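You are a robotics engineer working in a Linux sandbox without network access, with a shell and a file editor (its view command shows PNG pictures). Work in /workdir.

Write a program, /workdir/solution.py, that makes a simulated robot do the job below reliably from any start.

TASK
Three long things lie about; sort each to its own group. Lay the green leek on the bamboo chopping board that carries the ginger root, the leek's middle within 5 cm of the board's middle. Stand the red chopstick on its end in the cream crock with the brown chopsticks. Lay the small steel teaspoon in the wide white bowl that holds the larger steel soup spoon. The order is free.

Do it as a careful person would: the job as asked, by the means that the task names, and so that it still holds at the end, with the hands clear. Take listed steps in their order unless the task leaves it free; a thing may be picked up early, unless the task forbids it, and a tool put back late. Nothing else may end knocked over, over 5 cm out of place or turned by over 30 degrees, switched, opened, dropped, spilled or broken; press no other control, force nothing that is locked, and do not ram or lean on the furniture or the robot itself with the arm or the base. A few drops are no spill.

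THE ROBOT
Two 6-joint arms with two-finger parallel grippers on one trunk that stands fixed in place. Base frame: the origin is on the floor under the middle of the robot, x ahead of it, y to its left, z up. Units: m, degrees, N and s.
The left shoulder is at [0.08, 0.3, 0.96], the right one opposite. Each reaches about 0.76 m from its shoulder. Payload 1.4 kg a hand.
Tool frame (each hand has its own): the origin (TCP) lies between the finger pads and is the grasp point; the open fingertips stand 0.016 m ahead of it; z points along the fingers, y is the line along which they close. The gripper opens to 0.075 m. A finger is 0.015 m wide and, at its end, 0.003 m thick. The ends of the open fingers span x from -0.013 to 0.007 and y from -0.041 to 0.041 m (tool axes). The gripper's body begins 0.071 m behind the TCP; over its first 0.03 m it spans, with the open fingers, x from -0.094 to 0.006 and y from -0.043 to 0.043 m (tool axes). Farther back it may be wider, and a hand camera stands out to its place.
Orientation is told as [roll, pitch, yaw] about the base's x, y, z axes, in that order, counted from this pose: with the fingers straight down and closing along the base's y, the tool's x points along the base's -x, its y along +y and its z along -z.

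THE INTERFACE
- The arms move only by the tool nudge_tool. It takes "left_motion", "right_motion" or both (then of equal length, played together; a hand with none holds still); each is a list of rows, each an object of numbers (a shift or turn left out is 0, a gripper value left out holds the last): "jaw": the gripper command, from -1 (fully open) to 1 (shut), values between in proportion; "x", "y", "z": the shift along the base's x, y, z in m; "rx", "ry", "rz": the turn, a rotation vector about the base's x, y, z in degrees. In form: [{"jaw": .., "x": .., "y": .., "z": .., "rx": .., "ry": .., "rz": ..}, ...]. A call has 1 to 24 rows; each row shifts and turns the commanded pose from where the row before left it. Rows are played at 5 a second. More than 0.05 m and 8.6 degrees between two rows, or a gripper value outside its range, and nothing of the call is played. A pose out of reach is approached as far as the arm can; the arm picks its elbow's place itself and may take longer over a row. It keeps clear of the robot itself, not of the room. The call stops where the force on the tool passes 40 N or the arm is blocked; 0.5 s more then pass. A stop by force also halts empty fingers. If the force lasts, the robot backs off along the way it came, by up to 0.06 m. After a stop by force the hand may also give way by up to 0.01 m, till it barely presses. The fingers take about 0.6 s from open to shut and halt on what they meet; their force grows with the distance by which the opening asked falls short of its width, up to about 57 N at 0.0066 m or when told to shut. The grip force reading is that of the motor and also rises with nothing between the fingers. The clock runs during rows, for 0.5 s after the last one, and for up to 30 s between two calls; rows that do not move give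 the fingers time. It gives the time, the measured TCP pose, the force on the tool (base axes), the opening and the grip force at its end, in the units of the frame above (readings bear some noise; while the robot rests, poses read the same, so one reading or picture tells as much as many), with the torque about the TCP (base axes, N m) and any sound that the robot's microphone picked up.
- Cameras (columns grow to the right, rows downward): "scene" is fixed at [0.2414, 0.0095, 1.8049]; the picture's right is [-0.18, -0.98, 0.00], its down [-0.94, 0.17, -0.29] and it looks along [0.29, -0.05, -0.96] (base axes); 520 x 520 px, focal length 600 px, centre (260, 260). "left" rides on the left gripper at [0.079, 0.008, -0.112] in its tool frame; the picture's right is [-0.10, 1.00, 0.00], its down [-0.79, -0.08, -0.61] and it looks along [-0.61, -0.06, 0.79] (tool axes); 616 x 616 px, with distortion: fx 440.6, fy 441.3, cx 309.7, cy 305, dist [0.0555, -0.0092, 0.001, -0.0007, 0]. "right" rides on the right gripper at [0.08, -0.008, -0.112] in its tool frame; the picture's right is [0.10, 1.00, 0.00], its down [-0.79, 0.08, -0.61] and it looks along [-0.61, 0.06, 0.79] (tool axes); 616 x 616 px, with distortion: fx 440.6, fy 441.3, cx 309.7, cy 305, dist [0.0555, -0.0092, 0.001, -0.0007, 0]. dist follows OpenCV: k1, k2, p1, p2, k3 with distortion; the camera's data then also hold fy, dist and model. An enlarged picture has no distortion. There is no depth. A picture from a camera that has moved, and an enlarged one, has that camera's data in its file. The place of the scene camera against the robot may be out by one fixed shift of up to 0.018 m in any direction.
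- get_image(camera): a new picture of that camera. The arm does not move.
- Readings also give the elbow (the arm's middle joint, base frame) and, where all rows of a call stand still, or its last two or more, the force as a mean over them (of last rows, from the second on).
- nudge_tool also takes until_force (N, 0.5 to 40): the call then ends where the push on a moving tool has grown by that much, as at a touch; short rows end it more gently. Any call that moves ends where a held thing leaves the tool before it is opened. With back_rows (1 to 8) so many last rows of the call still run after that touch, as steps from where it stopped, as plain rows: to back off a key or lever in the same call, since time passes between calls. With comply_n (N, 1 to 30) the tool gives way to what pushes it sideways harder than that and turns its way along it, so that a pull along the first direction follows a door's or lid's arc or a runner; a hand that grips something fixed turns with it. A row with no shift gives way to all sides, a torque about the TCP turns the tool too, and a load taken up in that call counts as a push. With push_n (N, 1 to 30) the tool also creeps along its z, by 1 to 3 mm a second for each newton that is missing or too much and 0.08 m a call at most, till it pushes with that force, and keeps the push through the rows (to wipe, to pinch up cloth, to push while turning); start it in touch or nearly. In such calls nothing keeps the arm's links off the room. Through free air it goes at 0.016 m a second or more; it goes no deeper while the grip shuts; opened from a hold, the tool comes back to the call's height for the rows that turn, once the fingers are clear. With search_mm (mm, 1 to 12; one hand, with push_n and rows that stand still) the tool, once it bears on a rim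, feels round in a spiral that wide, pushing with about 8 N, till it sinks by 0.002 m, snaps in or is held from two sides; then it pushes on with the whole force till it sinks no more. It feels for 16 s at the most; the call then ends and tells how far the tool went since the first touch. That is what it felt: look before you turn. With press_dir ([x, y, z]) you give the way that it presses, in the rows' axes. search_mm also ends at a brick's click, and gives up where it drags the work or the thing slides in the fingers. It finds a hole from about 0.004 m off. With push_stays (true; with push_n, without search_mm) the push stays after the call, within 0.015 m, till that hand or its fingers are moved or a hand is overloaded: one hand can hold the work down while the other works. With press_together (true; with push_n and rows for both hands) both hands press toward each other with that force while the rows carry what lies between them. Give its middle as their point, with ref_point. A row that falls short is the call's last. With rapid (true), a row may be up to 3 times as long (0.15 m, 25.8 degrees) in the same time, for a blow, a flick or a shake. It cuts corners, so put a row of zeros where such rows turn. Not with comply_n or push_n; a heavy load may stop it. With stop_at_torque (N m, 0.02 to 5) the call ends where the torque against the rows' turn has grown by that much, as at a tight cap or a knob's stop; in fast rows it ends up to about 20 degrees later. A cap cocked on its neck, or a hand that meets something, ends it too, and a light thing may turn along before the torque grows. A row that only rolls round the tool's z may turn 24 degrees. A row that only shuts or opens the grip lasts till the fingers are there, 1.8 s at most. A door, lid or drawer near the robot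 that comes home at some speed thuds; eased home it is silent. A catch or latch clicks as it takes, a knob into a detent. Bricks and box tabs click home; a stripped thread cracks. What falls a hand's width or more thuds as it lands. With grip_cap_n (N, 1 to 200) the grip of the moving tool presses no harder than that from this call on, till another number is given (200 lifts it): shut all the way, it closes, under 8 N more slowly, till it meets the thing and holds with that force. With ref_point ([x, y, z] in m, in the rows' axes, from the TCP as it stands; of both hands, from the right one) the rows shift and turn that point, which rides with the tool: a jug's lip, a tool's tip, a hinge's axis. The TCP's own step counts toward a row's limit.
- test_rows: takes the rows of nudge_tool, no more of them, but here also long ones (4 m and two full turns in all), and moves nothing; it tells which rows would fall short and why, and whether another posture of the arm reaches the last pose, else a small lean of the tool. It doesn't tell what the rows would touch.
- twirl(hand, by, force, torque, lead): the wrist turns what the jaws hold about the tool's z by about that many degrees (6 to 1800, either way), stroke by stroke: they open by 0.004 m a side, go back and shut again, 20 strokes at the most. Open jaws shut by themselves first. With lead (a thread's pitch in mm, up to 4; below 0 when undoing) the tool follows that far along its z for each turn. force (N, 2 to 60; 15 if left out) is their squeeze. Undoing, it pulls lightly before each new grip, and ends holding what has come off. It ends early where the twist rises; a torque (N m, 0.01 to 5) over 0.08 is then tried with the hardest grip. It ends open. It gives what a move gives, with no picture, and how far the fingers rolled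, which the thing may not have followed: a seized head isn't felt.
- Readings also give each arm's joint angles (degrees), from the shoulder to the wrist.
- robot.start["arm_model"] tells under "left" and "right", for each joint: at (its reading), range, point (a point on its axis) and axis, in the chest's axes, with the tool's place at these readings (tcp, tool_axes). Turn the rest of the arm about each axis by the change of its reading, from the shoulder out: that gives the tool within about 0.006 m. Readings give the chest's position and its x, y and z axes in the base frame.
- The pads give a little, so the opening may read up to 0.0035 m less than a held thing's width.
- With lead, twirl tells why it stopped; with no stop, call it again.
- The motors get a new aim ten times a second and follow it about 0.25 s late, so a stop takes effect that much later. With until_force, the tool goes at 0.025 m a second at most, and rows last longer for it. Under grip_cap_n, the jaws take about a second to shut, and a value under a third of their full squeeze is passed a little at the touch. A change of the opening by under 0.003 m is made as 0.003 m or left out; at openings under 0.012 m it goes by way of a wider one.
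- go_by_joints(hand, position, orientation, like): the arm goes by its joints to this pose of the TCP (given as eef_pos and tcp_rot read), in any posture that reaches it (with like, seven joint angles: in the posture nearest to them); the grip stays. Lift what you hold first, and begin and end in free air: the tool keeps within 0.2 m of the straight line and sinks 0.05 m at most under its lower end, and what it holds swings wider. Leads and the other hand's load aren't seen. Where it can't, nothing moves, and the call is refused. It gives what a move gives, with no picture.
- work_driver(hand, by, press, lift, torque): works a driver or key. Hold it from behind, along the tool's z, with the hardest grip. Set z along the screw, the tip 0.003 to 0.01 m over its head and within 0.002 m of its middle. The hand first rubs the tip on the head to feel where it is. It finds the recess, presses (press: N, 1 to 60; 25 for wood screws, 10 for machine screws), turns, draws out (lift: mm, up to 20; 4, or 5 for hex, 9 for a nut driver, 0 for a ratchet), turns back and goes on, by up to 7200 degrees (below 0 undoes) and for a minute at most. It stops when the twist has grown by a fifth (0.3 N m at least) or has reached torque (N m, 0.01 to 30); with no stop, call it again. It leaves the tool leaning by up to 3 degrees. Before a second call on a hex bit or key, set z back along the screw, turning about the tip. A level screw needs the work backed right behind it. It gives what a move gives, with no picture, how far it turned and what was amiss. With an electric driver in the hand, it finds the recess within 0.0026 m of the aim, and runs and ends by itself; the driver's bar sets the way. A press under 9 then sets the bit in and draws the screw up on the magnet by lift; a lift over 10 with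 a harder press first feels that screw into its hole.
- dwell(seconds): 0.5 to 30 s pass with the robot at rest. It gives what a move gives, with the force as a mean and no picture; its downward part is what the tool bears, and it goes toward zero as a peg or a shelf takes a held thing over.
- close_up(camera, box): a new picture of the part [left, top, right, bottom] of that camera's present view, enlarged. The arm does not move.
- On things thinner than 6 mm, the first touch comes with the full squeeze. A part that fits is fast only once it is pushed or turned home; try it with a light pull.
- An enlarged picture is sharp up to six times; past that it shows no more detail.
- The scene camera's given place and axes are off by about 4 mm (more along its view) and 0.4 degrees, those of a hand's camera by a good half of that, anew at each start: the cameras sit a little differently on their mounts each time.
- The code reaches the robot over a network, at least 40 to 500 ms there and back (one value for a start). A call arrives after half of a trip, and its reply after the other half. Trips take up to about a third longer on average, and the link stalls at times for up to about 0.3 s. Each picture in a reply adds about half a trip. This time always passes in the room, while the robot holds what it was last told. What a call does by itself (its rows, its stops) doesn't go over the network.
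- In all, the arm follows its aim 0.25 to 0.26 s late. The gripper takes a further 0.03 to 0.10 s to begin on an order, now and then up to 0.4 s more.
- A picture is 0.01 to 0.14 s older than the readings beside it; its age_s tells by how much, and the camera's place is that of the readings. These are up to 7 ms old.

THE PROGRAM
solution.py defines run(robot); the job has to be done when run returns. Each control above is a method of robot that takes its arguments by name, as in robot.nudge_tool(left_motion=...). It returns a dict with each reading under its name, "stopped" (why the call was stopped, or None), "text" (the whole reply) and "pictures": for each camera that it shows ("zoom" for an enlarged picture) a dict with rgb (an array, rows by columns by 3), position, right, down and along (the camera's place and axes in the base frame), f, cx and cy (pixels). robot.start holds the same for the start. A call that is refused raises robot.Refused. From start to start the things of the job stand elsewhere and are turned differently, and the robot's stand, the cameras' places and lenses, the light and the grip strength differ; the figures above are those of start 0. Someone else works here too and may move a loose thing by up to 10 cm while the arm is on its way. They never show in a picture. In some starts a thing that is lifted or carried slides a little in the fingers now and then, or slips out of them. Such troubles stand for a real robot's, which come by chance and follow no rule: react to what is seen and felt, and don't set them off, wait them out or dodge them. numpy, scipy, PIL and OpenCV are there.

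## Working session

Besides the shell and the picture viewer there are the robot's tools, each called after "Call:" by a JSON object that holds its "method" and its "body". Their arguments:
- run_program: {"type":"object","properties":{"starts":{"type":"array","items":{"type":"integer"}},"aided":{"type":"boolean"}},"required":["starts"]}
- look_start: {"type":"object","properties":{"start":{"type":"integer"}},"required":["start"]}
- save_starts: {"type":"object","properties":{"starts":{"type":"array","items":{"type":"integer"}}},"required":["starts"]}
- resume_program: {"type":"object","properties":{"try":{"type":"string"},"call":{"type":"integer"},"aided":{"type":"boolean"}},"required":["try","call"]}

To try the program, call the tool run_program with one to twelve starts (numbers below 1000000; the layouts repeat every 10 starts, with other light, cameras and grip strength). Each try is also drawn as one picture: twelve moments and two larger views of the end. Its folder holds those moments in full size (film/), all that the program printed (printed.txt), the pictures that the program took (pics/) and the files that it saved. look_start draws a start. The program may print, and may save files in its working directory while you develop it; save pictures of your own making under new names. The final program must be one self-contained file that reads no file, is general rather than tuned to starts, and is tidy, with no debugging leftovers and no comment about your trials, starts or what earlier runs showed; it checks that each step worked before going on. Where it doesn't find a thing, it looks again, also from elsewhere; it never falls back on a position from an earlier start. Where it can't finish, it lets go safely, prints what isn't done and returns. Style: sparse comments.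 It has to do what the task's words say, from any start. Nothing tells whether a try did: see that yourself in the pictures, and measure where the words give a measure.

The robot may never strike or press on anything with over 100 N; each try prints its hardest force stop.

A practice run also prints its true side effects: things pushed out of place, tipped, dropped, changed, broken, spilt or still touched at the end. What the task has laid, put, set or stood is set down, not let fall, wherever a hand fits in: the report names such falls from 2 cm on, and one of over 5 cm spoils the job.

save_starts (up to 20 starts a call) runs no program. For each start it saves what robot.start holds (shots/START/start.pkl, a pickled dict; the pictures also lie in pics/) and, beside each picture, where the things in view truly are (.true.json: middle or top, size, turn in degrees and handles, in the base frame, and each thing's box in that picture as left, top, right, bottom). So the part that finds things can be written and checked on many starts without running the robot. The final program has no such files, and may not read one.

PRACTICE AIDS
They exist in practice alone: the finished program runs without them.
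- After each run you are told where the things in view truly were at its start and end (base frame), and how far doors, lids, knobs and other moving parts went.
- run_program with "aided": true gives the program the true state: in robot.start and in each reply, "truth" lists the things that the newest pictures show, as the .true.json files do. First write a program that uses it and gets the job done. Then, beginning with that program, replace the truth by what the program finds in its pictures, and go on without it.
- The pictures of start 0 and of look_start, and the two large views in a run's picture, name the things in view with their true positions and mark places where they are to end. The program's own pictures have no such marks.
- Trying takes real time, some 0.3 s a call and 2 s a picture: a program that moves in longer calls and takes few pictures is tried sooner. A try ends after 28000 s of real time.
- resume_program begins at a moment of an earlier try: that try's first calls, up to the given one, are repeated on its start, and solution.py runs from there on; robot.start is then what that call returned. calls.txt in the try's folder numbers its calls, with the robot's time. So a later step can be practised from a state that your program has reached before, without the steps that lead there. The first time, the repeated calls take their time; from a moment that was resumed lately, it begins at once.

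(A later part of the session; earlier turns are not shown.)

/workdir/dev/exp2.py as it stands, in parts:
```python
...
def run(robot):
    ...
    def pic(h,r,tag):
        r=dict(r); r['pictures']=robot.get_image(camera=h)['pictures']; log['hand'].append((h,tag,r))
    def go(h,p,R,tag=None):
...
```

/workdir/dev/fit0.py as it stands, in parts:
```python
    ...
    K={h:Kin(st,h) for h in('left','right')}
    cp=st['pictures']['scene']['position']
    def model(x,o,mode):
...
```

```bash
cd /workdir/dev; cat > p0_base.py <<'E'
"""Sorts three long things: the teaspoon into the bowl, the chopstick into the crock, the leek onto the board.

All places are kept in the frame of the scene camera. A hand finds its true pose in that frame by matching
the counter's grain in its own picture with the grain in the scene picture.
"""
import copy
import itertools
import math

import cv2
import numpy as np
from scipy.spatial.transform import Rotation

COUNTER = 0.80
UP = np.array([0.0, 0.0, 1.0])
MM = 0.001


class Trouble(Exception):
    """A step did not work; the scene has to be looked at anew."""


# ---------------------------------------------------------------- poses

def turn(axis, angle):
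    angle = np.asarray(angle, float)
    i, j = (axis + 1) % 3, (axis + 2) % 3
    T = np.broadcast_to(np.eye(4), angle.shape + (4, 4)).copy()
    T[..., i, i] = T[..., j, j] = np.cos(angle)
    T[..., j, i] = np.sin(angle)
    T[..., i, j] = -np.sin(angle)
    return T


def shift(x=0.0, y=0.0, z=0.0):
    v = np.stack(np.broadcast_arrays(x, y, z), -1)
    T = np.broadcast_to(np.eye(4), v.shape[:-1] + (4, 4)).copy()
    T[..., :3, 3] = v
    return T


def apply(T, points):
    return np.asarray(points, float) @ np.swapaxes(T[..., :3, :3], -1, -2) + T[..., None, :3, 3]


def nudged(T, step):
    """T after a shift and a turn about its own origin, both in base axes."""
    step = np.asarray(step, float)
    out = np.broadcast_to(T, np.broadcast_shapes(T.shape, step.shape[:-1] + (4, 4))).copy()
    spin = Rotation.from_rotvec(step[..., 3:].reshape(-1, 3)).as_matrix().reshape(step.shape[:-1] + (3, 3))
    out[..., :3, :3] = spin @ out[..., :3, :3]
    out[..., :3, 3] += step[..., :3]
    return out


def step_between(A, B):
    spin = Rotation.from_matrix(B[:3, :3] @ A[:3, :3].T).as_rotvec()
    return np.r_[B[:3, 3] - A[:3, 3], spin]


def lying(x, y, z, heading):
    return shift(x, y, z) @ turn(2, heading)


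def heading_of(T):
    return math.atan2(T[1, 0], T[0, 0])


def options(*values):
    return [v.ravel() for v in np.meshgrid(*[np.asarray(v, float) for v in values], indexing="ij")]


def norm(v):
    return np.linalg.norm(v, axis=-1)


DOWN = turn(1, math.pi)


# ---------------------------------------------------------------- pictures

def blur(image, sigma):
    return cv2.GaussianBlur(image, (0, 0), sigma)


def disc(radius):
    return cv2.getStructuringElement(cv2.MORPH_ELLIPSE, (2 * radius + 1, 2 * radius + 1))


def grow(mask, radius):
    return cv2.dilate(mask.astype(np.uint8), disc(radius)) > 0


class View:
    """A picture with its camera; `pose` has the picture's right, down and along as its axes."""

    def __init__(self, picture):
        self.rgb = np.asarray(picture["rgb"], np.float32)
        axes = np.array([picture["right"], picture["down"], picture["along"]], float).T
        self.pose = shift(*picture["position"])
        self.pose[:3, :3] = Rotation.from_matrix(axes).as_matrix()
        self.K = np.array([[picture["f"], 0, picture["cx"] - 0.5],
                           [0, picture.get("fy", picture["f"]), picture["cy"] - 0.5], [0, 0, 1.0]])
        self.dist = np.array(picture.get("dist", np.zeros(5)), float)
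        self.open = np.ones(self.rgb.shape[:2], np.uint8)

    def pixels(self, points):
        d = (np.asarray(points, float) - self.pose[:3, 3]) @ self.pose[:3, :3]
        depth = np.maximum(d[..., 2], MM)
        x, y = d[..., 0] / depth, d[..., 1] / depth
        if self.dist.any():
            k1, k2, p1, p2 = self.dist[:4]
            r2 = np.minimum(x * x + y * y, 1.5)
            gain = 1 + k1 * r2 + k2 * r2 * r2
            x, y = (x * gain + 2 * p1 * x * y + p2 * (r2 + 2 * x * x),
                    y * gain + 2 * p2 * x * y + p1 * (r2 + 2 * y * y))
        return np.stack([x * self.K[0, 0] + self.K[0, 2], y * self.K[1, 1] + self.K[1, 2]], -1)

    def sample(self, points):
        """The colours at a 2-D array of points, and which of the points are in sight."""
        uv = np.clip(self.pixels(points), -9, 9999).astype(np.float32)
        colour = cv2.remap(self.rgb, uv, None, cv2.INTER_LINEAR, borderMode=cv2.BORDER_REPLICATE)
        return colour, cv2.remap(self.open, uv, None, cv2.INTER_NEAREST) > 0

    def hide(self, points):
        hull = cv2.convexHull(np.clip(self.pixels(points), -5000, 5000).astype(np.int32))
        cv2.fillConvexPoly(self.open, hull, 0)

    def balance(self):
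        """Takes out the colour cast; most of what a camera sees here is grey."""
        px = self.rgb[::4, ::4].reshape(-1, 3)
        px = px[(px.min(1) > 35) & (px.max(1) < 245)]
        gain = np.ones(3, np.float32)
        for limit in (0.3, 0.15):
            even = px * gain
            grey = px[np.ptp(even, axis=1) < limit * even.max(1)]
            if len(grey) > 200:
                gain = np.median(grey.mean(1, keepdims=True) / grey, axis=0)
        self.rgb = self.rgb * gain
        return self


class Sheet:
    """A view redrawn on a plane: rows run along the plane's x, columns along its y."""

    def __init__(self, view, plane, size, cell=MM):
        self.plane, self.cell = plane, cell
        self.middle = np.round(np.array(size) / cell / 2)
        i, j = np.indices((2 * self.middle + 1).astype(int))
        self.points = self.place(i, j)
        self.rgb, self.seen = view.sample(self.points)

    def place(self, i, j):
        i, j = np.asarray(i, float)[..., None], np.asarray(j, float)[..., None]
        along = (i - self.middle[0]) * self.plane[:3, 0] + (j - self.middle[1]) * self.plane[:3, 1]
        return self.plane[:3, 3] + self.cell * along

    def pose(self, i, j, angle):
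        return self.plane @ lying((i - self.middle[0]) * self.cell, (j - self.middle[1]) * self.cell, 0, angle)

    def grey(self):
        return np.log(self.rgb.mean(2) + 20)

    def hsv(self):
        hue, sat, val = cv2.split(cv2.cvtColor(blur(self.rgb, 0.7) / 255, cv2.COLOR_RGB2HSV))
        return (hue + 60) % 360 - 60, sat, val


def stitch(whole, tiles, zoom):
    """One sharp view out of enlarged parts, each brought to the exposure of the whole picture."""
    view = View(whole)
    view.K[:2] *= zoom
    view.K[:2, 2] += (zoom - 1) / 2
    view.rgb = cv2.resize(view.rgb, None, fx=zoom, fy=zoom, interpolation=cv2.INTER_LINEAR)
    view.open = np.ones(view.rgb.shape[:2], np.uint8)
    for tile in map(View, tiles):
        warp = (view.K @ np.linalg.inv(tile.K))[:2]
        size = view.open.shape[::-1]
        part = cv2.warpAffine(tile.rgb, warp, size, borderMode=cv2.BORDER_REPLICATE)
        inside = cv2.warpAffine(tile.open, warp, size, flags=cv2.INTER_NEAREST) > 0
        view.rgb[inside] = part[inside] * (view.rgb[inside].mean(0) / part[inside].mean(0))
    return view.balance()
E
cat > data.py <<'E'
import pickle,glob,os,json,numpy as np
def load(path):
    log=pickle.load(open(path+'/log.pkl','rb'))
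    s=int(path.split('start')[-1]); T={}
    for c in ['left','right','scene']:
        for t in json.load(open(f'/workdir/shots/{s%10}/pics/000_{c}.true.json'))['things']: T.setdefault(t['name'],t)
    T['crock']={'centre':list(np.array(T['noodle bowl']['centre'])+[0.25,0.18,0])}
    return log,T
E
python3 - <<'E'
from p0_base import *; from data import *
outs=[]
for p in sorted(glob.glob('../runs/005_*')):
    log,T=load(p); v=stitch(log['full']['pictures']['scene'],log['tiles'],3)
    sh=Sheet(v,shift(0.55,0,COUNTER),(0.7,1.0)); im=np.clip(sh.rgb*sh.seen[...,None],0,255).astype(np.uint8)[::-1,::-1].copy()
    cv2.putText(im,p[12:],(5,30),0,1,(255,255,0),2); outs.append(cv2.resize(im,None,fx=0.6,fy=0.6,interpolation=cv2.INTER_AREA))
cv2.imwrite('../v/z.png',np.vstack([np.hstack(outs[i:i+3]) for i in range(0,12,3)])[...,::-1])
E
```

```text
(no output)
```

View /workdir/v/z.png

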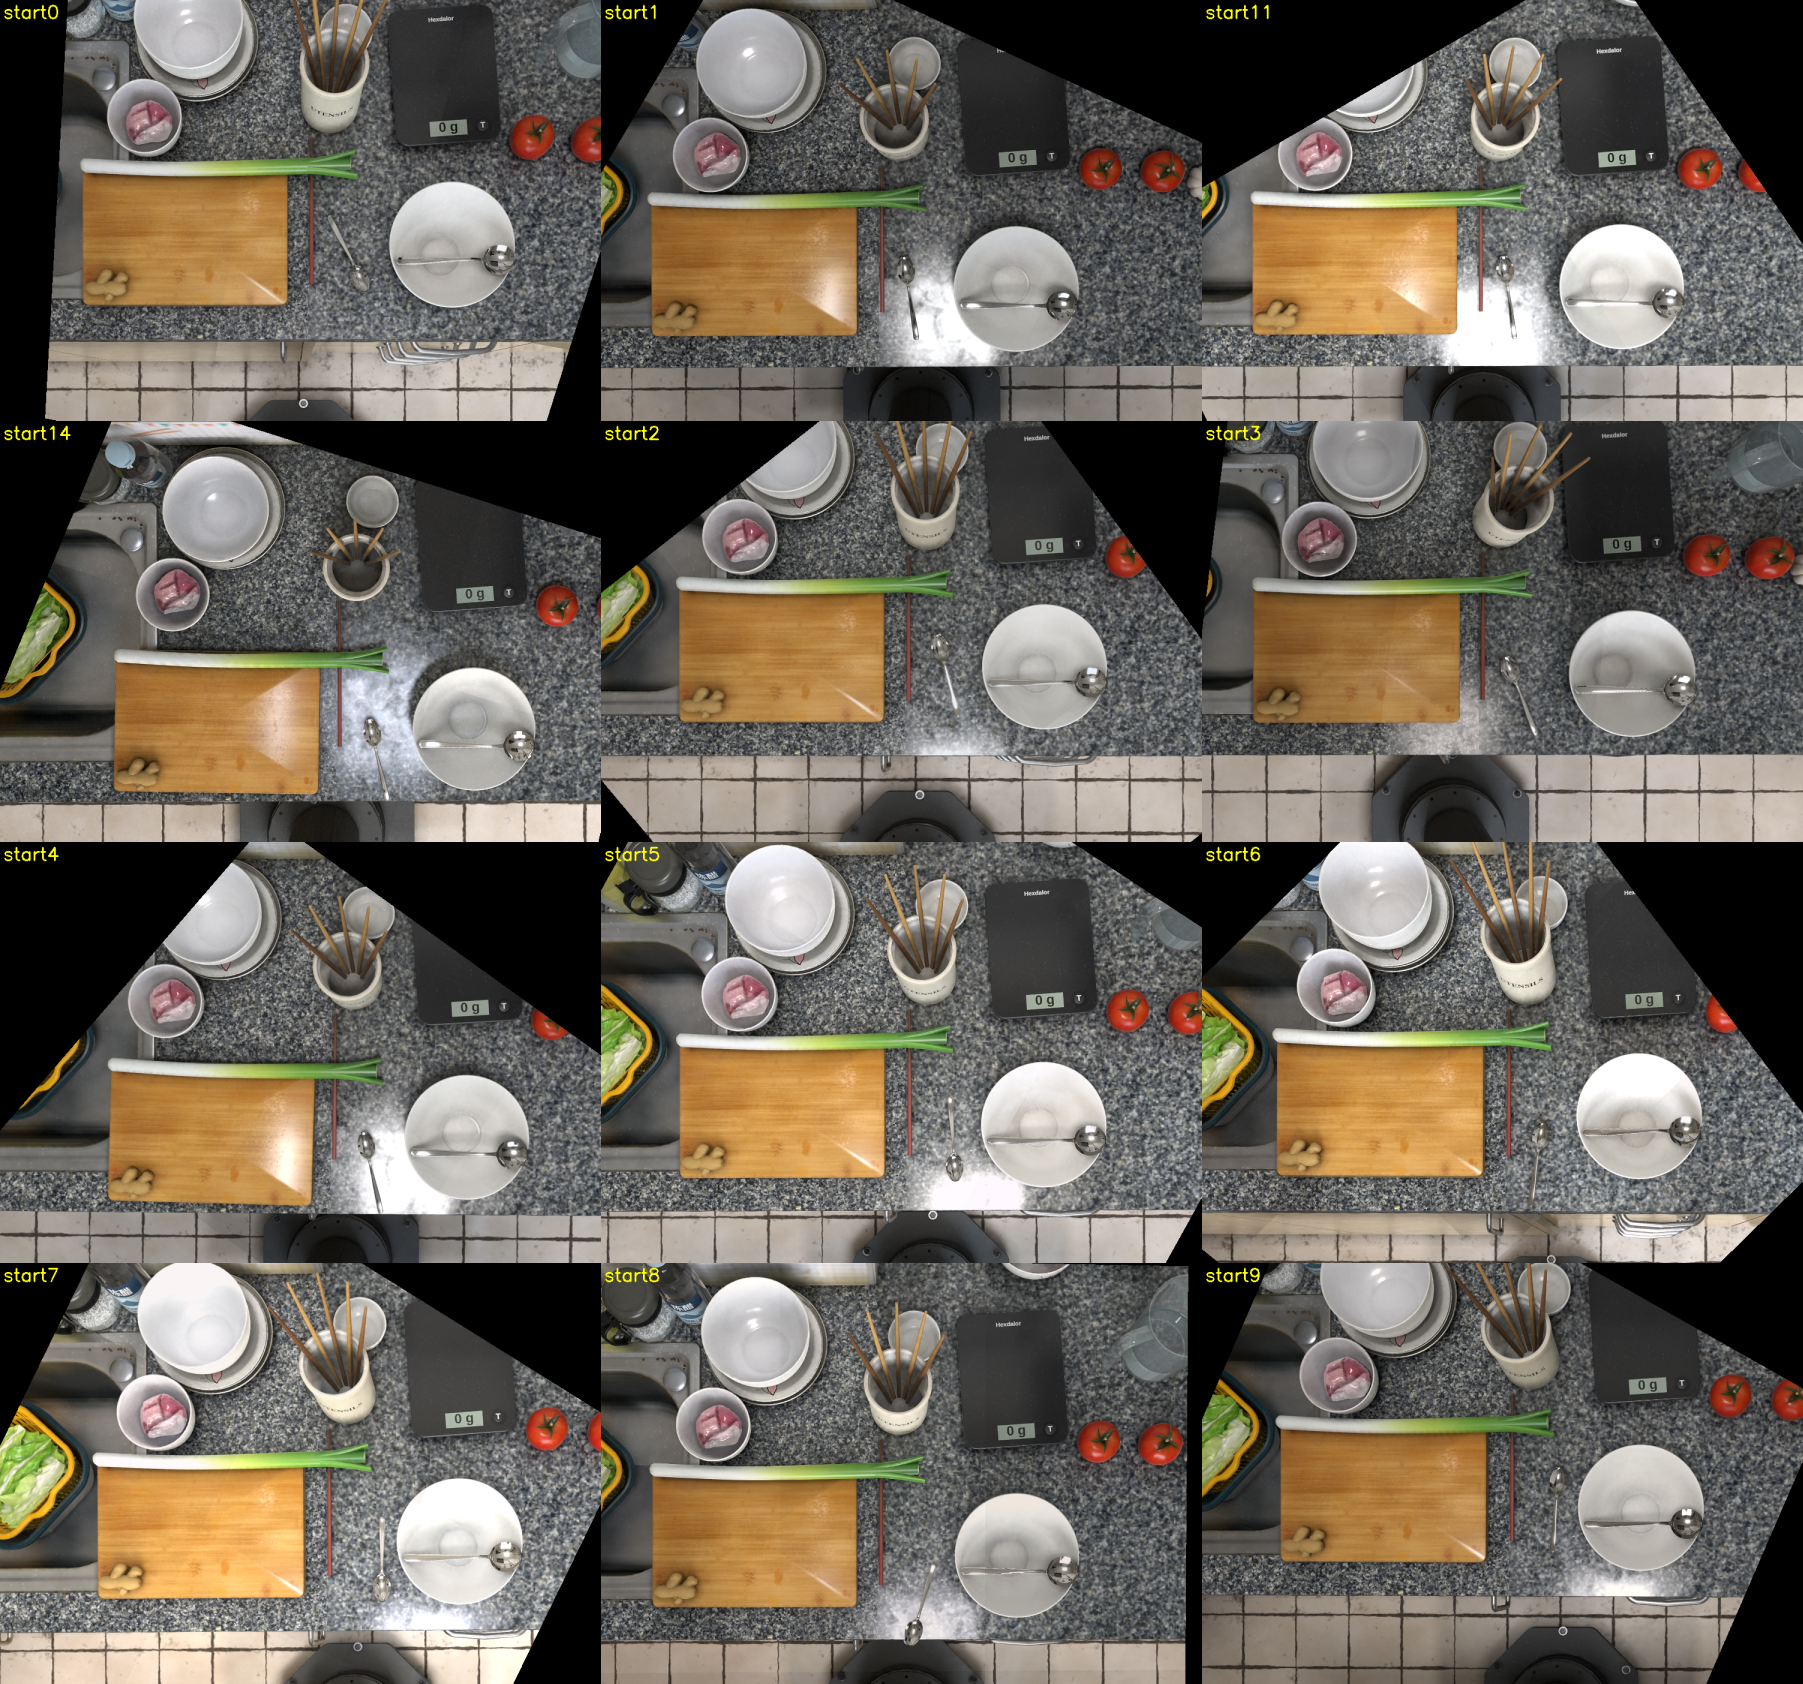

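```bash
cd /workdir; ls; ls dev runs v | head -100; cat dev/p0_base.py
```

```text
dev
pics
runs
shots
solution.py
start0
v
dev:
cam.py
data.py
exp1.py
exp2.py
fit0.py
kin.py
loc0.py
loc_004_start0.pkl
loc_004_start3.pkl
p0_base.py

runs:
002_start4
003_start0
004_start0
004_start3
005_start0
005_start1
005_start11
005_start14
005_start2
005_start3
005_start4
005_start5
005_start6
005_start7
005_start8
005_start9

v:
h.png
map.png
sc0.png
sc1.png
sc2.png
sc3.png
sc4.png
z.png
"""Sorts three long things: the teaspoon into the bowl, the chopstick into the crock, the leek onto the board.

All places are kept in the frame of the scene camera. A hand finds its true pose in that frame by matching
the counter's grain in its own picture with the grain in the scene picture.
"""
import copy
import itertools
import math

import cv2
import numpy as np
from scipy.spatial.transform import Rotation

COUNTER = 0.80
UP = np.array([0.0, 0.0, 1.0])
MM = 0.001


class Trouble(Exception):
    """A step did not work; the scene has to be looked at anew."""


# ---------------------------------------------------------------- poses

def turn(axis, angle):
    angle = np.asarray(angle, float)
    i, j = (axis + 1) % 3, (axis + 2) % 3
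    T = np.broadcast_to(np.eye(4), angle.shape + (4, 4)).copy()
    T[..., i, i] = T[..., j, j] = np.cos(angle)
    T[..., j, i] = np.sin(angle)
    T[..., i, j] = -np.sin(angle)
    return T


def shift(x=0.0, y=0.0, z=0.0):
    v = np.stack(np.broadcast_arrays(x, y, z), -1)
    T = np.broadcast_to(np.eye(4), v.shape[:-1] + (4, 4)).copy()
    T[..., :3, 3] = v
    return T


def apply(T, points):
    return np.asarray(points, float) @ np.swapaxes(T[..., :3, :3], -1, -2) + T[..., None, :3, 3]


def nudged(T, step):
    """T after a shift and a turn about its own origin, both in base axes."""
    step = np.asarray(step, float)
    out = np.broadcast_to(T, np.broadcast_shapes(T.shape, step.shape[:-1] + (4, 4))).copy()
    spin = Rotation.from_rotvec(step[..., 3:].reshape(-1, 3)).as_matrix().reshape(step.shape[:-1] + (3, 3))
    out[..., :3, :3] = spin @ out[..., :3, :3]
    out[..., :3, 3] += step[..., :3]
    return out


def step_between(A, B):
    spin = Rotation.from_matrix(B[:3, :3] @ A[:3, :3].T).as_rotvec()
    return np.r_[B[:3, 3] - A[:3, 3], spin]


def lying(x, y, z, heading):
    return shift(x, y, z) @ turn(2, heading)


def heading_of(T):
    return math.atan2(T[1, 0], T[0, 0])


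def options(*values):
    return [v.ravel() for v in np.meshgrid(*[np.asarray(v, float) for v in values], indexing="ij")]


def norm(v):
    return np.linalg.norm(v, axis=-1)


DOWN = turn(1, math.pi)


# ---------------------------------------------------------------- pictures

def blur(image, sigma):
    return cv2.GaussianBlur(image, (0, 0), sigma)


def disc(radius):
    return cv2.getStructuringElement(cv2.MORPH_ELLIPSE, (2 * radius + 1, 2 * radius + 1))


def grow(mask, radius):
    return cv2.dilate(mask.astype(np.uint8), disc(radius)) > 0


class View:
    """A picture with its camera; `pose` has the picture's right, down and along as its axes."""

    def __init__(self, picture):
        self.rgb = np.asarray(picture["rgb"], np.float32)
        axes = np.array([picture["right"], picture["down"], picture["along"]], float).T
        self.pose = shift(*picture["position"])
        self.pose[:3, :3] = Rotation.from_matrix(axes).as_matrix()
        self.K = np.array([[picture["f"], 0, picture["cx"] - 0.5],
                           [0, picture.get("fy", picture["f"]), picture["cy"] - 0.5], [0, 0, 1.0]])
        self.dist = np.array(picture.get("dist", np.zeros(5)), float)
        self.open = np.ones(self.rgb.shape[:2], np.uint8)

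    def pixels(self, points):
        d = (np.asarray(points, float) - self.pose[:3, 3]) @ self.pose[:3, :3]
        depth = np.maximum(d[..., 2], MM)
        x, y = d[..., 0] / depth, d[..., 1] / depth
        if self.dist.any():
            k1, k2, p1, p2 = self.dist[:4]
            r2 = np.minimum(x * x + y * y, 1.5)
            gain = 1 + k1 * r2 + k2 * r2 * r2
            x, y = (x * gain + 2 * p1 * x * y + p2 * (r2 + 2 * x * x),
                    y * gain + 2 * p2 * x * y + p1 * (r2 + 2 * y * y))
        return np.stack([x * self.K[0, 0] + self.K[0, 2], y * self.K[1, 1] + self.K[1, 2]], -1)

    def sample(self, points):
        """The colours at a 2-D array of points, and which of the points are in sight."""
        uv = np.clip(self.pixels(points), -9, 9999).astype(np.float32)
        colour = cv2.remap(self.rgb, uv, None, cv2.INTER_LINEAR, borderMode=cv2.BORDER_REPLICATE)
        return colour, cv2.remap(self.open, uv, None, cv2.INTER_NEAREST) > 0

    def hide(self, points):
        hull = cv2.convexHull(np.clip(self.pixels(points), -5000, 5000).astype(np.int32))
        cv2.fillConvexPoly(self.open, hull, 0)

    def balance(self):
        """Takes out the colour cast; most of what a camera sees here is grey."""
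        px = self.rgb[::4, ::4].reshape(-1, 3)
        px = px[(px.min(1) > 35) & (px.max(1) < 245)]
        gain = np.ones(3, np.float32)
        for limit in (0.3, 0.15):
            even = px * gain
            grey = px[np.ptp(even, axis=1) < limit * even.max(1)]
            if len(grey) > 200:
                gain = np.median(grey.mean(1, keepdims=True) / grey, axis=0)
        self.rgb = self.rgb * gain
        return self


class Sheet:
    """A view redrawn on a plane: rows run along the plane's x, columns along its y."""

    def __init__(self, view, plane, size, cell=MM):
        self.plane, self.cell = plane, cell
        self.middle = np.round(np.array(size) / cell / 2)
        i, j = np.indices((2 * self.middle + 1).astype(int))
        self.points = self.place(i, j)
        self.rgb, self.seen = view.sample(self.points)

    def place(self, i, j):
        i, j = np.asarray(i, float)[..., None], np.asarray(j, float)[..., None]
        along = (i - self.middle[0]) * self.plane[:3, 0] + (j - self.middle[1]) * self.plane[:3, 1]
        return self.plane[:3, 3] + self.cell * along

    def pose(self, i, j, angle):
        return self.plane @ lying((i - self.middle[0]) * self.cell, (j - self.middle[1]) * self.cell, 0, angle)

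    def grey(self):
        return np.log(self.rgb.mean(2) + 20)

    def hsv(self):
        hue, sat, val = cv2.split(cv2.cvtColor(blur(self.rgb, 0.7) / 255, cv2.COLOR_RGB2HSV))
        return (hue + 60) % 360 - 60, sat, val


def stitch(whole, tiles, zoom):
    """One sharp view out of enlarged parts, each brought to the exposure of the whole picture."""
    view = View(whole)
    view.K[:2] *= zoom
    view.K[:2, 2] += (zoom - 1) / 2
    view.rgb = cv2.resize(view.rgb, None, fx=zoom, fy=zoom, interpolation=cv2.INTER_LINEAR)
    view.open = np.ones(view.rgb.shape[:2], np.uint8)
    for tile in map(View, tiles):
        warp = (view.K @ np.linalg.inv(tile.K))[:2]
        size = view.open.shape[::-1]
        part = cv2.warpAffine(tile.rgb, warp, size, borderMode=cv2.BORDER_REPLICATE)
        inside = cv2.warpAffine(tile.open, warp, size, flags=cv2.INTER_NEAREST) > 0
        view.rgb[inside] = part[inside] * (view.rgb[inside].mean(0) / part[inside].mean(0))
    return view.balance()
```

```bash
cd /workdir; cat dev/data.py dev/kin.py dev/loc0.py dev/exp2.py
```

```text
import pickle,glob,os,json,numpy as np
def load(path):
    log=pickle.load(open(path+'/log.pkl','rb'))
    s=int(path.split('start')[-1]); T={}
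    for c in ['left','right','scene']:
        for t in json.load(open(f'/workdir/shots/{s%10}/pics/000_{c}.true.json'))['things']: T.setdefault(t['name'],t)
    T['crock']={'centre':list(np.array(T['noodle bowl']['centre'])+[0.25,0.18,0])}
    return log,T
import numpy as np
from scipy.spatial.transform import Rotation as Rot
R0=np.diag([-1.,1.,-1.])
def rv(v): return Rot.from_rotvec(v).as_matrix()
def rpy2R(a): return Rot.from_euler('xyz',a,degrees=True).as_matrix()@R0
def R2rpy(R): return Rot.from_matrix(R@R0.T).as_euler('xyz',degrees=True)
IDX=[0,1,3,4,5,6]
class Kin:
    def __init__(s,start,hand):
        m=start['arm_model'][hand]; c=np.array(start['chest position'])
        s.at=np.radians(np.array(m['at'])[IDX]); s.lim=np.radians(np.array(m['range'])[IDX])
        s.pt=np.array(m['point'])[IDX]+c; s.ax=np.array(m['axis'])[IDX]; s.ax/=np.linalg.norm(s.ax,axis=1)[:,None]
        s.tcp=np.array(m['tcp'])+c; s.R=Rot.from_matrix(np.array(m['tool_axes']).T).as_matrix()
    def fk(s,q,full=False):
        R=np.eye(3);t=np.zeros(3);P=[];A=[]
        for p,a,d in zip(s.pt,s.ax,q-s.at):
            P.append(R@p+t);A.append(R@a)
            Q=rv(a*d); t=t+R@(p-Q@p); R=R@Q
        if full: return R@s.tcp+t,R@s.R,np.array(P),np.array(A)
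        return R@s.tcp+t,R@s.R
    def ik(s,p,R,q=None,n=60):
        q=s.at.copy() if q is None else q.copy()
        for i in range(n):
            pp,RR,P,A=s.fk(q,True)
            e=np.r_[p-pp,0.2*Rot.from_matrix(R@RR.T).as_rotvec()]
            if np.linalg.norm(e)<1e-4: break
            J=np.vstack([np.cross(A,pp-P).T,0.2*A.T])
            d=J.T@np.linalg.solve(J@J.T+1e-4*np.eye(6),e)
            q=np.clip(q+d*min(1,0.4/np.abs(d).max()),s.lim[:,0],s.lim[:,1])
        return q,np.linalg.norm(e)
def pose(yaw,tilt,side=0):
    return Rot.from_euler('ZYX',[yaw,-tilt,side],degrees=True).as_matrix()@R0
import pickle,numpy as np,cv2,sys,time
from kin import *; from cam import *
np.set_printoptions(precision=4,suppress=True,linewidth=200)
X0,Y0,NX,NY=0.2,-0.6,800,1200
gx,gy=np.meshgrid(X0+np.arange(NX)*1e-3,Y0+np.arange(NY)*1e-3,indexing='ij')
G=np.stack([gx,gy,gx*0+0.8],-1)
def grain(rgb,valid):
    g=np.log(cv2.cvtColor(rgb,cv2.COLOR_RGB2GRAY).astype(np.float32)+20); w=valid.astype(np.float32)
    bl=lambda a,s: cv2.GaussianBlur(a*w,(0,0),s)/(cv2.GaussianBlur(w,(0,0),s)+1e-3)
    d=bl(g,1.0)-bl(g,4.0)
    return d/np.sqrt(bl(d*d,8)+0.02**2)*w
def ortho(c):
    uv=c.px(G); h,w=c.rgb.shape[:2]
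    ok=(uv[...,0]>2)&(uv[...,0]<w-3)&(uv[...,1]>2)&(uv[...,1]<h-3)&((G-c.pos)@c.A[2]>0.02)
    return c.warp(G),ok,uv
def build(log):
    M=None
    for t,r in log:
        if t=='scene': M,ok,_=ortho(Cam(r['pictures']['scene']))
        if t=='map':
            im,o,_=ortho(Cam(r['pictures']['zoom'])); M[o]=im[o]
    return M,grain(M,ok)
def localise(c,F,width):
    for S,half in ((45,20),(6,14),(3,12)):
        im,ok,uv=ortho(c); ok&=(np.linalg.norm(G-c.pos,axis=-1)<0.6)&(uv[...,1]<450)
        f=grain(im,ok); full=cv2.erode(ok.astype(np.uint8),np.ones((2*half+1,)*2,np.uint8))
        ii,jj=np.nonzero(full); 
        if len(ii)<100: return None
        step=max(8,int(np.sqrt(len(ii)/400))); s=(ii%step==0)&(jj%step==0); W=[];U=[];D=[]
        for i,j in zip(ii[s],jj[s]):
            m=half+S
            if i<m or j<m or i+m>=NX or j+m>=NY: continue
            r=cv2.matchTemplate(F[i-m:i+m+1,j-m:j+m+1],f[i-half:i+half+1,j-half:j+half+1],cv2.TM_CCOEFF_NORMED)
            _,v,_,(b,a)=cv2.minMaxLoc(r)
            if v<(0.4 if S>10 else 0.6) or min(a,b)==0 or max(a,b)==2*S: continue
            da=(r[a-1,b]-r[a+1,b])/(2*(r[a-1,b]+r[a+1,b]-2*v)); db=(r[a,b-1]-r[a,b+1])/(2*(r[a,b-1]+r[a,b+1]-2*v))
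            W.append(G[i,j]+np.array([a+da-S,b+db-S,0])*1e-3); U.append(uv[i,j]); D.append(G[i,j,:2])
        if len(W)<10: return None
        W=np.array(W);U=np.array(U)
        H,inl=cv2.findHomography(np.array(D)*1e3,W[:,:2]*1e3,cv2.RANSAC,2.5 if S>10 else 0.8)
        inl=inl[:,0]>0
        if inl.sum()<10: return None
        rvec=cv2.Rodrigues(c.A)[0]; t=(-c.A@c.pos)[:,None]
        rvec,t=cv2.solvePnPRefineLM(W[inl],U[inl],c.K,c.dist,rvec,t)
        c.A=cv2.Rodrigues(rvec)[0]; c.pos=-c.A.T@t[:,0]
        res=np.linalg.norm(c.px(W[inl])-U[inl],axis=1)
    return inl.sum(),len(W),res.mean()
if __name__=='__main__':
  for run in sys.argv[1:]:
    log=pickle.load(open(f'../runs/{run}/log.pkl','rb'))
    M,F=build(log); cv2.imwrite('../v/map.png',M[::-1,::-1,::-1]); out=[]
    for t,r in log:
        if t not in('left','right'): continue
        c=Cam(r['pictures'][t]); p=np.array(r[t+'_eef_pos']); R=rpy2R(r[t+'_tcp_rot']); A0,p0=c.A.copy(),c.pos.copy()
        t0=time.time(); q=localise(c,F,0)
        if q is None: print(t,p,None); continue
        Q=c.A.T@A0; pt=c.pos+Q@(p-p0); w=Rot.from_matrix(Q).as_rotvec(degrees=True)
        print(t[0],p,np.array(r[t+'_joint angles'])[IDX].round(0),'dp',((pt-p)*1e3).round(1),'w',w.round(2),'wt',(R.T@w).round(2),q[:2],round(q[2],2),round(time.time()-t0,1))
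        out.append((t,np.array(r[t+'_joint angles'])[IDX],p,R,pt,Q@R,q))
    pickle.dump((log[0][1],out),open(f'loc_{run}.pkl','wb'))
import pickle
def run(robot):
    log={'start':robot.start,'tiles':[],'hand':[]}
    K={h:Kin(robot.start,h) for h in('left','right')}
    cmd={h:(np.array(robot.start[h+'_eef_pos']),rpy2R(robot.start[h+'_tcp_rot'])) for h in K}
    def rows(h,p,R,n):
        p=np.array(p,float); p0,Ra=cmd[h]; cmd[h]=(p,R)
        w=Rot.from_matrix(R@Ra.T).as_rotvec(degrees=True); d=p-p0
        return [dict(zip(['x','y','z','rx','ry','rz'],[float(v) for v in np.r_[d,w]/n]))]*n
    def pic(h,r,tag):
        r=dict(r); r['pictures']=robot.get_image(camera=h)['pictures']; log['hand'].append((h,tag,r))
    def go(h,p,R,tag=None):
        r=robot.nudge_tool(**{h+'_motion':rows(h,p,R,12)+[{}]})
        if tag: pic(h,r,tag)
    m={}
    for h,s in (('left',1),('right',-1)):
        m[h+'_motion']=rows(h,cmd[h][0]+[-0.02,0,0.09],cmd[h][1],5)+rows(h,[0.22,s*0.55,1.0],pose(s*45,10),12)+[{}]
    r=robot.nudge_tool(**m); print(r['text'])
    log['full']=robot.get_image(camera='scene')
    for i in range(3):
        for j in range(3):
            log['tiles'].append(robot.close_up(camera='scene',box=[173*j,173*i,173*j+174,173*i+174])['pictures']['zoom'])
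    T={t['name']:t for t in log['full']['truth']+robot.start['truth']}
    b=np.array(T['noodle bowl']['centre']); c=b+[0.25,0.18,0]
    go('right',[0.3,-0.35,1.0],pose(0,10),'near')
    go('right',[0.47,c[1]-0.22,1.05],pose(50,32),'observe')
    go('right',[0.36,-0.1,1.02],pose(10,15),'over')
    go('right',[0.3,-0.35,1.0],pose(0,10))
    go('left',[0.3,0.35,1.0],pose(0,10))
    go('left',[0.47,c[1]+0.22,1.05],pose(-50,32),'observe')
    pickle.dump(log,open('log.pkl','wb'))
```

View /workdir/start0/pics/000_scene.png

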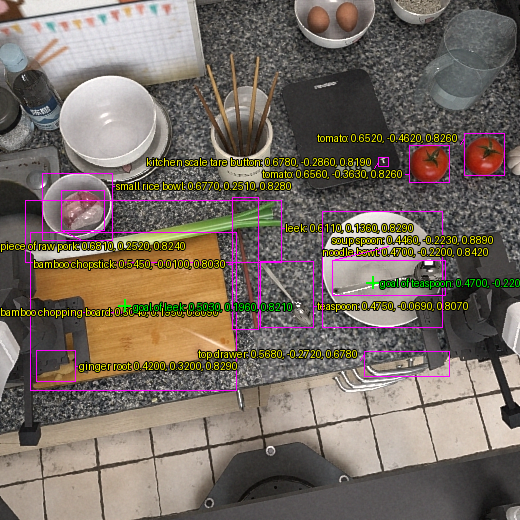

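```bash
cd /workdir/dev; cat > show0.py <<'E'
from p0_base import *
from data import load
import sys
log,T=load('../runs/005_start0')
print(log['tiles'][0].keys()); print(log['full'].keys())
for k,t in T.items(): print(k,{a:b for a,b in t.items() if a not in('name','box')})
v=stitch(log['full']['pictures']['scene'],log['tiles'],3)
s=Sheet(v,shift(0.55,0,COUNTER),(0.7,1.0))
cv2.imwrite('../v/map.png',np.clip(s.rgb[::-1,::-1,::-1],0,255))
E
python show0.py
```

```text
dict_keys(['position', 'right', 'down', 'along', 'f', 'cx', 'cy', 'age_s', 'rgb'])
dict_keys(['stopped', 'text', 'taken', 'truth', 'pictures'])
leek {'centre': [0.611, 0.136, 0.829], 'size': [0.436, 0.044, 0.023], 'yaw': -90.0, 'tilt': 0, 'foot_top_z': [0.818, 0.841]}
bamboo chopping board {'centre': [0.504, 0.195, 0.809], 'size': [0.333, 0.229, 0.018], 'yaw': -90.0, 'tilt': 0, 'foot_top_z': [0.8, 0.818]}
bamboo chopstick {'centre': [0.545, -0.01, 0.803], 'size': [0.24, 0.006, 0.006], 'yaw': 0.0, 'tilt': 0, 'foot_top_z': [0.8, 0.806]}
teaspoon {'centre': [0.475, -0.069, 0.807], 'size': [0.14, 0.029, 0.014], 'yaw': -155.0, 'tilt': 0, 'foot_top_z': [0.8, 0.814], 'handles': [[0.492, -0.061, 0.807]]}
noodle bowl {'centre': [0.47, -0.22, 0.842], 'size': [0.19, 0.187, 0.085], 'yaw': -90.0, 'tilt': 0, 'foot_top_z': [0.8, 0.885]}
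ginger root {'centre': [0.42, 0.32, 0.829], 'size': [0.07, 0.05, 0.021], 'yaw': -90.0, 'tilt': 0, 'foot_top_z': [0.818, 0.839]}
soup spoon {'centre': [0.446, -0.223, 0.889], 'size': [0.177, 0.045, 0.018], 'yaw': -91.0, 'tilt': 1, 'foot_top_z': [0.878, 0.899], 'handles': [[0.446, -0.198, 0.889]]}
small rice bowl {'centre': [0.677, 0.251, 0.828], 'size': [0.116, 0.116, 0.057], 'yaw': -110.0, 'tilt': 0, 'foot_top_z': [0.8, 0.857]}
piece of raw pork {'centre': [0.681, 0.252, 0.824], 'corners': [[0.71, 0.235, 0.826], [0.687, 0.287, 0.823], [0.649, 0.275, 0.823], [0.658, 0.223, 0.826]], 'top_z': 0.845}
top drawer {'centre': [0.568, -0.272, 0.678], 'handles': [[0.32, -0.272, 0.694]], 'moves': 'slides', 'axis': [-1.0, 0.0, 0.0], 'now': 0.0, 'shut_open': [0.0, 0.475]}
lettuce leaf {'centre': [0.58, 0.533, 0.714], 'size': [0.146, 0.046, 0.018], 'yaw': 138.0, 'tilt': 0, 'foot_top_z': [0.705, 0.723]}
tomato {'centre': [0.656, -0.363, 0.826], 'corners': [[0.686, -0.376, 0.827], [0.669, -0.333, 0.824], [0.627, -0.346, 0.83], [0.641, -0.391, 0.826]], 'top_z': 0.852}
kitchen scale tare button {'centre': [0.678, -0.286, 0.819], 'handles': [[0.678, -0.286, 0.821]], 'moves': 'slides', 'axis': [0.0, 0.0, -1.0], 'now': -0.0, 'shut_open': [0.0, 0.002]}
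crock {'centre': [np.float64(0.72), np.float64(-0.04000000000000001), np.float64(0.842)]}[ WARN:0@0.946] global loadsave.cpp:1063 imwrite_ Unsupported depth image for selected encoder is fallbacked to CV_8U.
```

View /workdir/v/map.png

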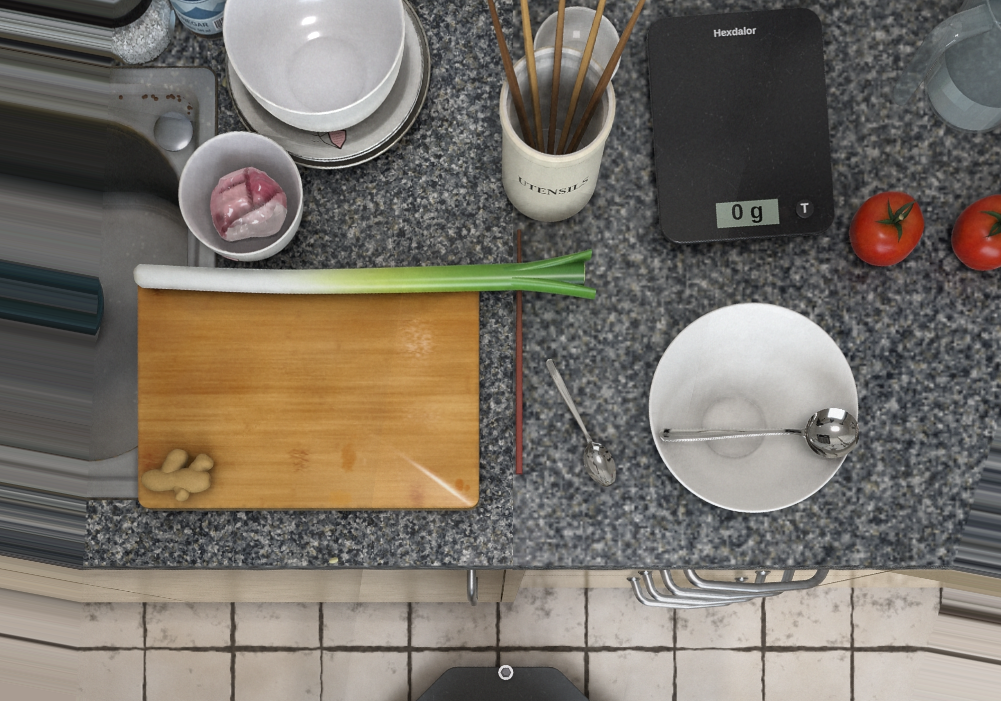

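```bash
cd /workdir/dev; cat > cache.py <<'E'
from p0_base import *
from data import load
import pickle
out={}
for s in [0,1,2,3,4,5,6,7,8,9,11,14]:
    log,T=load(f'../runs/005_start{s}')
    v=stitch(log['full']['pictures']['scene'],log['tiles'],3)
    out[s]=(v,T,log['hand'],{k:x for k,x in log['start'].items() if k!='pictures'})
    m=log['start']['arm_model']
    print(s,log['start']['chest position'],m['left']['point'][0],m['left']['point'][1],m['right']['point'][0])
pickle.dump(out,open('cache.pkl','wb'))
print(m['left'])
E
python cache.py; cat > show1.py <<'E'
from p0_base import *
import pickle
D=pickle.load(open('cache.pkl','rb')); ims=[]
for s,(v,T,h,st) in D.items():
    t=T['teaspoon']; sh=Sheet(v,lying(*t['centre'],math.radians(t['yaw'])),(0.2,0.08),0.0005)
    ims.append(np.clip(sh.rgb,0,255).astype(np.uint8))
cv2.imwrite('../v/z.png',np.vstack([np.hstack(ims[:6]),np.hstack(ims[6:])])[...,::-1])
E
python show1.py
```

```text
0 [0.0, 0.0, 0.9601] [0.06, 0.3, -0.0409] [0.08, 0.2999, 0.0] [0.06, -0.3, -0.0409]
1 [0.0002, -0.0, 0.96] [0.06, 0.3, -0.0409] [0.08, 0.3001, 0.0] [0.06, -0.3, -0.0409]
2 [-0.0001, 0.0, 0.9598] [0.06, 0.3, -0.0409] [0.08, 0.2999, 0.0] [0.06, -0.3, -0.0409]
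3 [-0.0, 0.0, 0.9602] [0.06, 0.3, -0.0409] [0.08, 0.3001, 0.0] [0.06, -0.3, -0.0409]
4 [0.0, -0.0003, 0.9601] [0.06, 0.3, -0.0409] [0.08, 0.3, 0.0] [0.06, -0.3, -0.0409]
5 [0.0, 0.0, 0.9601] [0.06, 0.3, -0.0409] [0.08, 0.2999, 0.0] [0.06, -0.3, -0.0409]
6 [0.0001, 0.0001, 0.96] [0.06, 0.3, -0.0409] [0.08, 0.2999, 0.0] [0.06, -0.3, -0.0409]
7 [0.0, 0.0001, 0.9601] [0.06, 0.3, -0.0409] [0.08, 0.2999, 0.0] [0.06, -0.3, -0.0409]
8 [0.0001, -0.0, 0.9599] [0.06, 0.3, -0.0409] [0.08, 0.2999, 0.0] [0.06, -0.3, -0.0409]
9 [-0.0002, -0.0, 0.9601] [0.06, 0.3, -0.0409] [0.08, 0.3001, 0.0] [0.06, -0.3, -0.0409]
11 [-0.0, -0.0, 0.9601] [0.06, 0.3, -0.0409] [0.08, 0.3001, 0.0] [0.06, -0.3, -0.0409]
14 [-0.0001, -0.0002, 0.96] [0.06, 0.3, -0.0409] [0.08, 0.3001, 0.0] [0.06, -0.3, -0.0409]
{'at': [-0.22, 26.46, 0.0, 92.66, 61.53, 90.33, -0.22], 'range': [[-148.0, 173.0], [-88.0, 118.0], [0.0, 0.0], [2.0, 175.0], [-88.0, 88.0], [2.0, 178.0], [-118.0, 118.0]], 'point': [[0.06, 0.3, -0.0409], [0.08, 0.3001, 0.0], [0.08, 0.3001, 0.0], [0.1976, 0.3005, 0.2363], [0.4409, 0.3014, 0.1695], [0.4795, 0.3016, 0.0951], [0.4396, 0.3017, 0.0602]], 'axis': [[0.0, 0.0, -1.0], [-0.0039, 1.0, 0.0], [0.0, 0.0, 0.0], [-0.0039, 1.0, 0.0], [-0.0039, 1.0, 0.0], [0.9999, 0.0039, -0.0113], [0.0113, -0.0057, 0.9999]], 'slides': [False, False, False, False, False, False, False], 'tcp': [0.3941, 0.3024, -0.0702], 'tool_axes': [[-0.9999, 0.0, 0.0113], [0.0001, 1.0, 0.0057], [-0.0113, 0.0057, -0.9999]]}
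```

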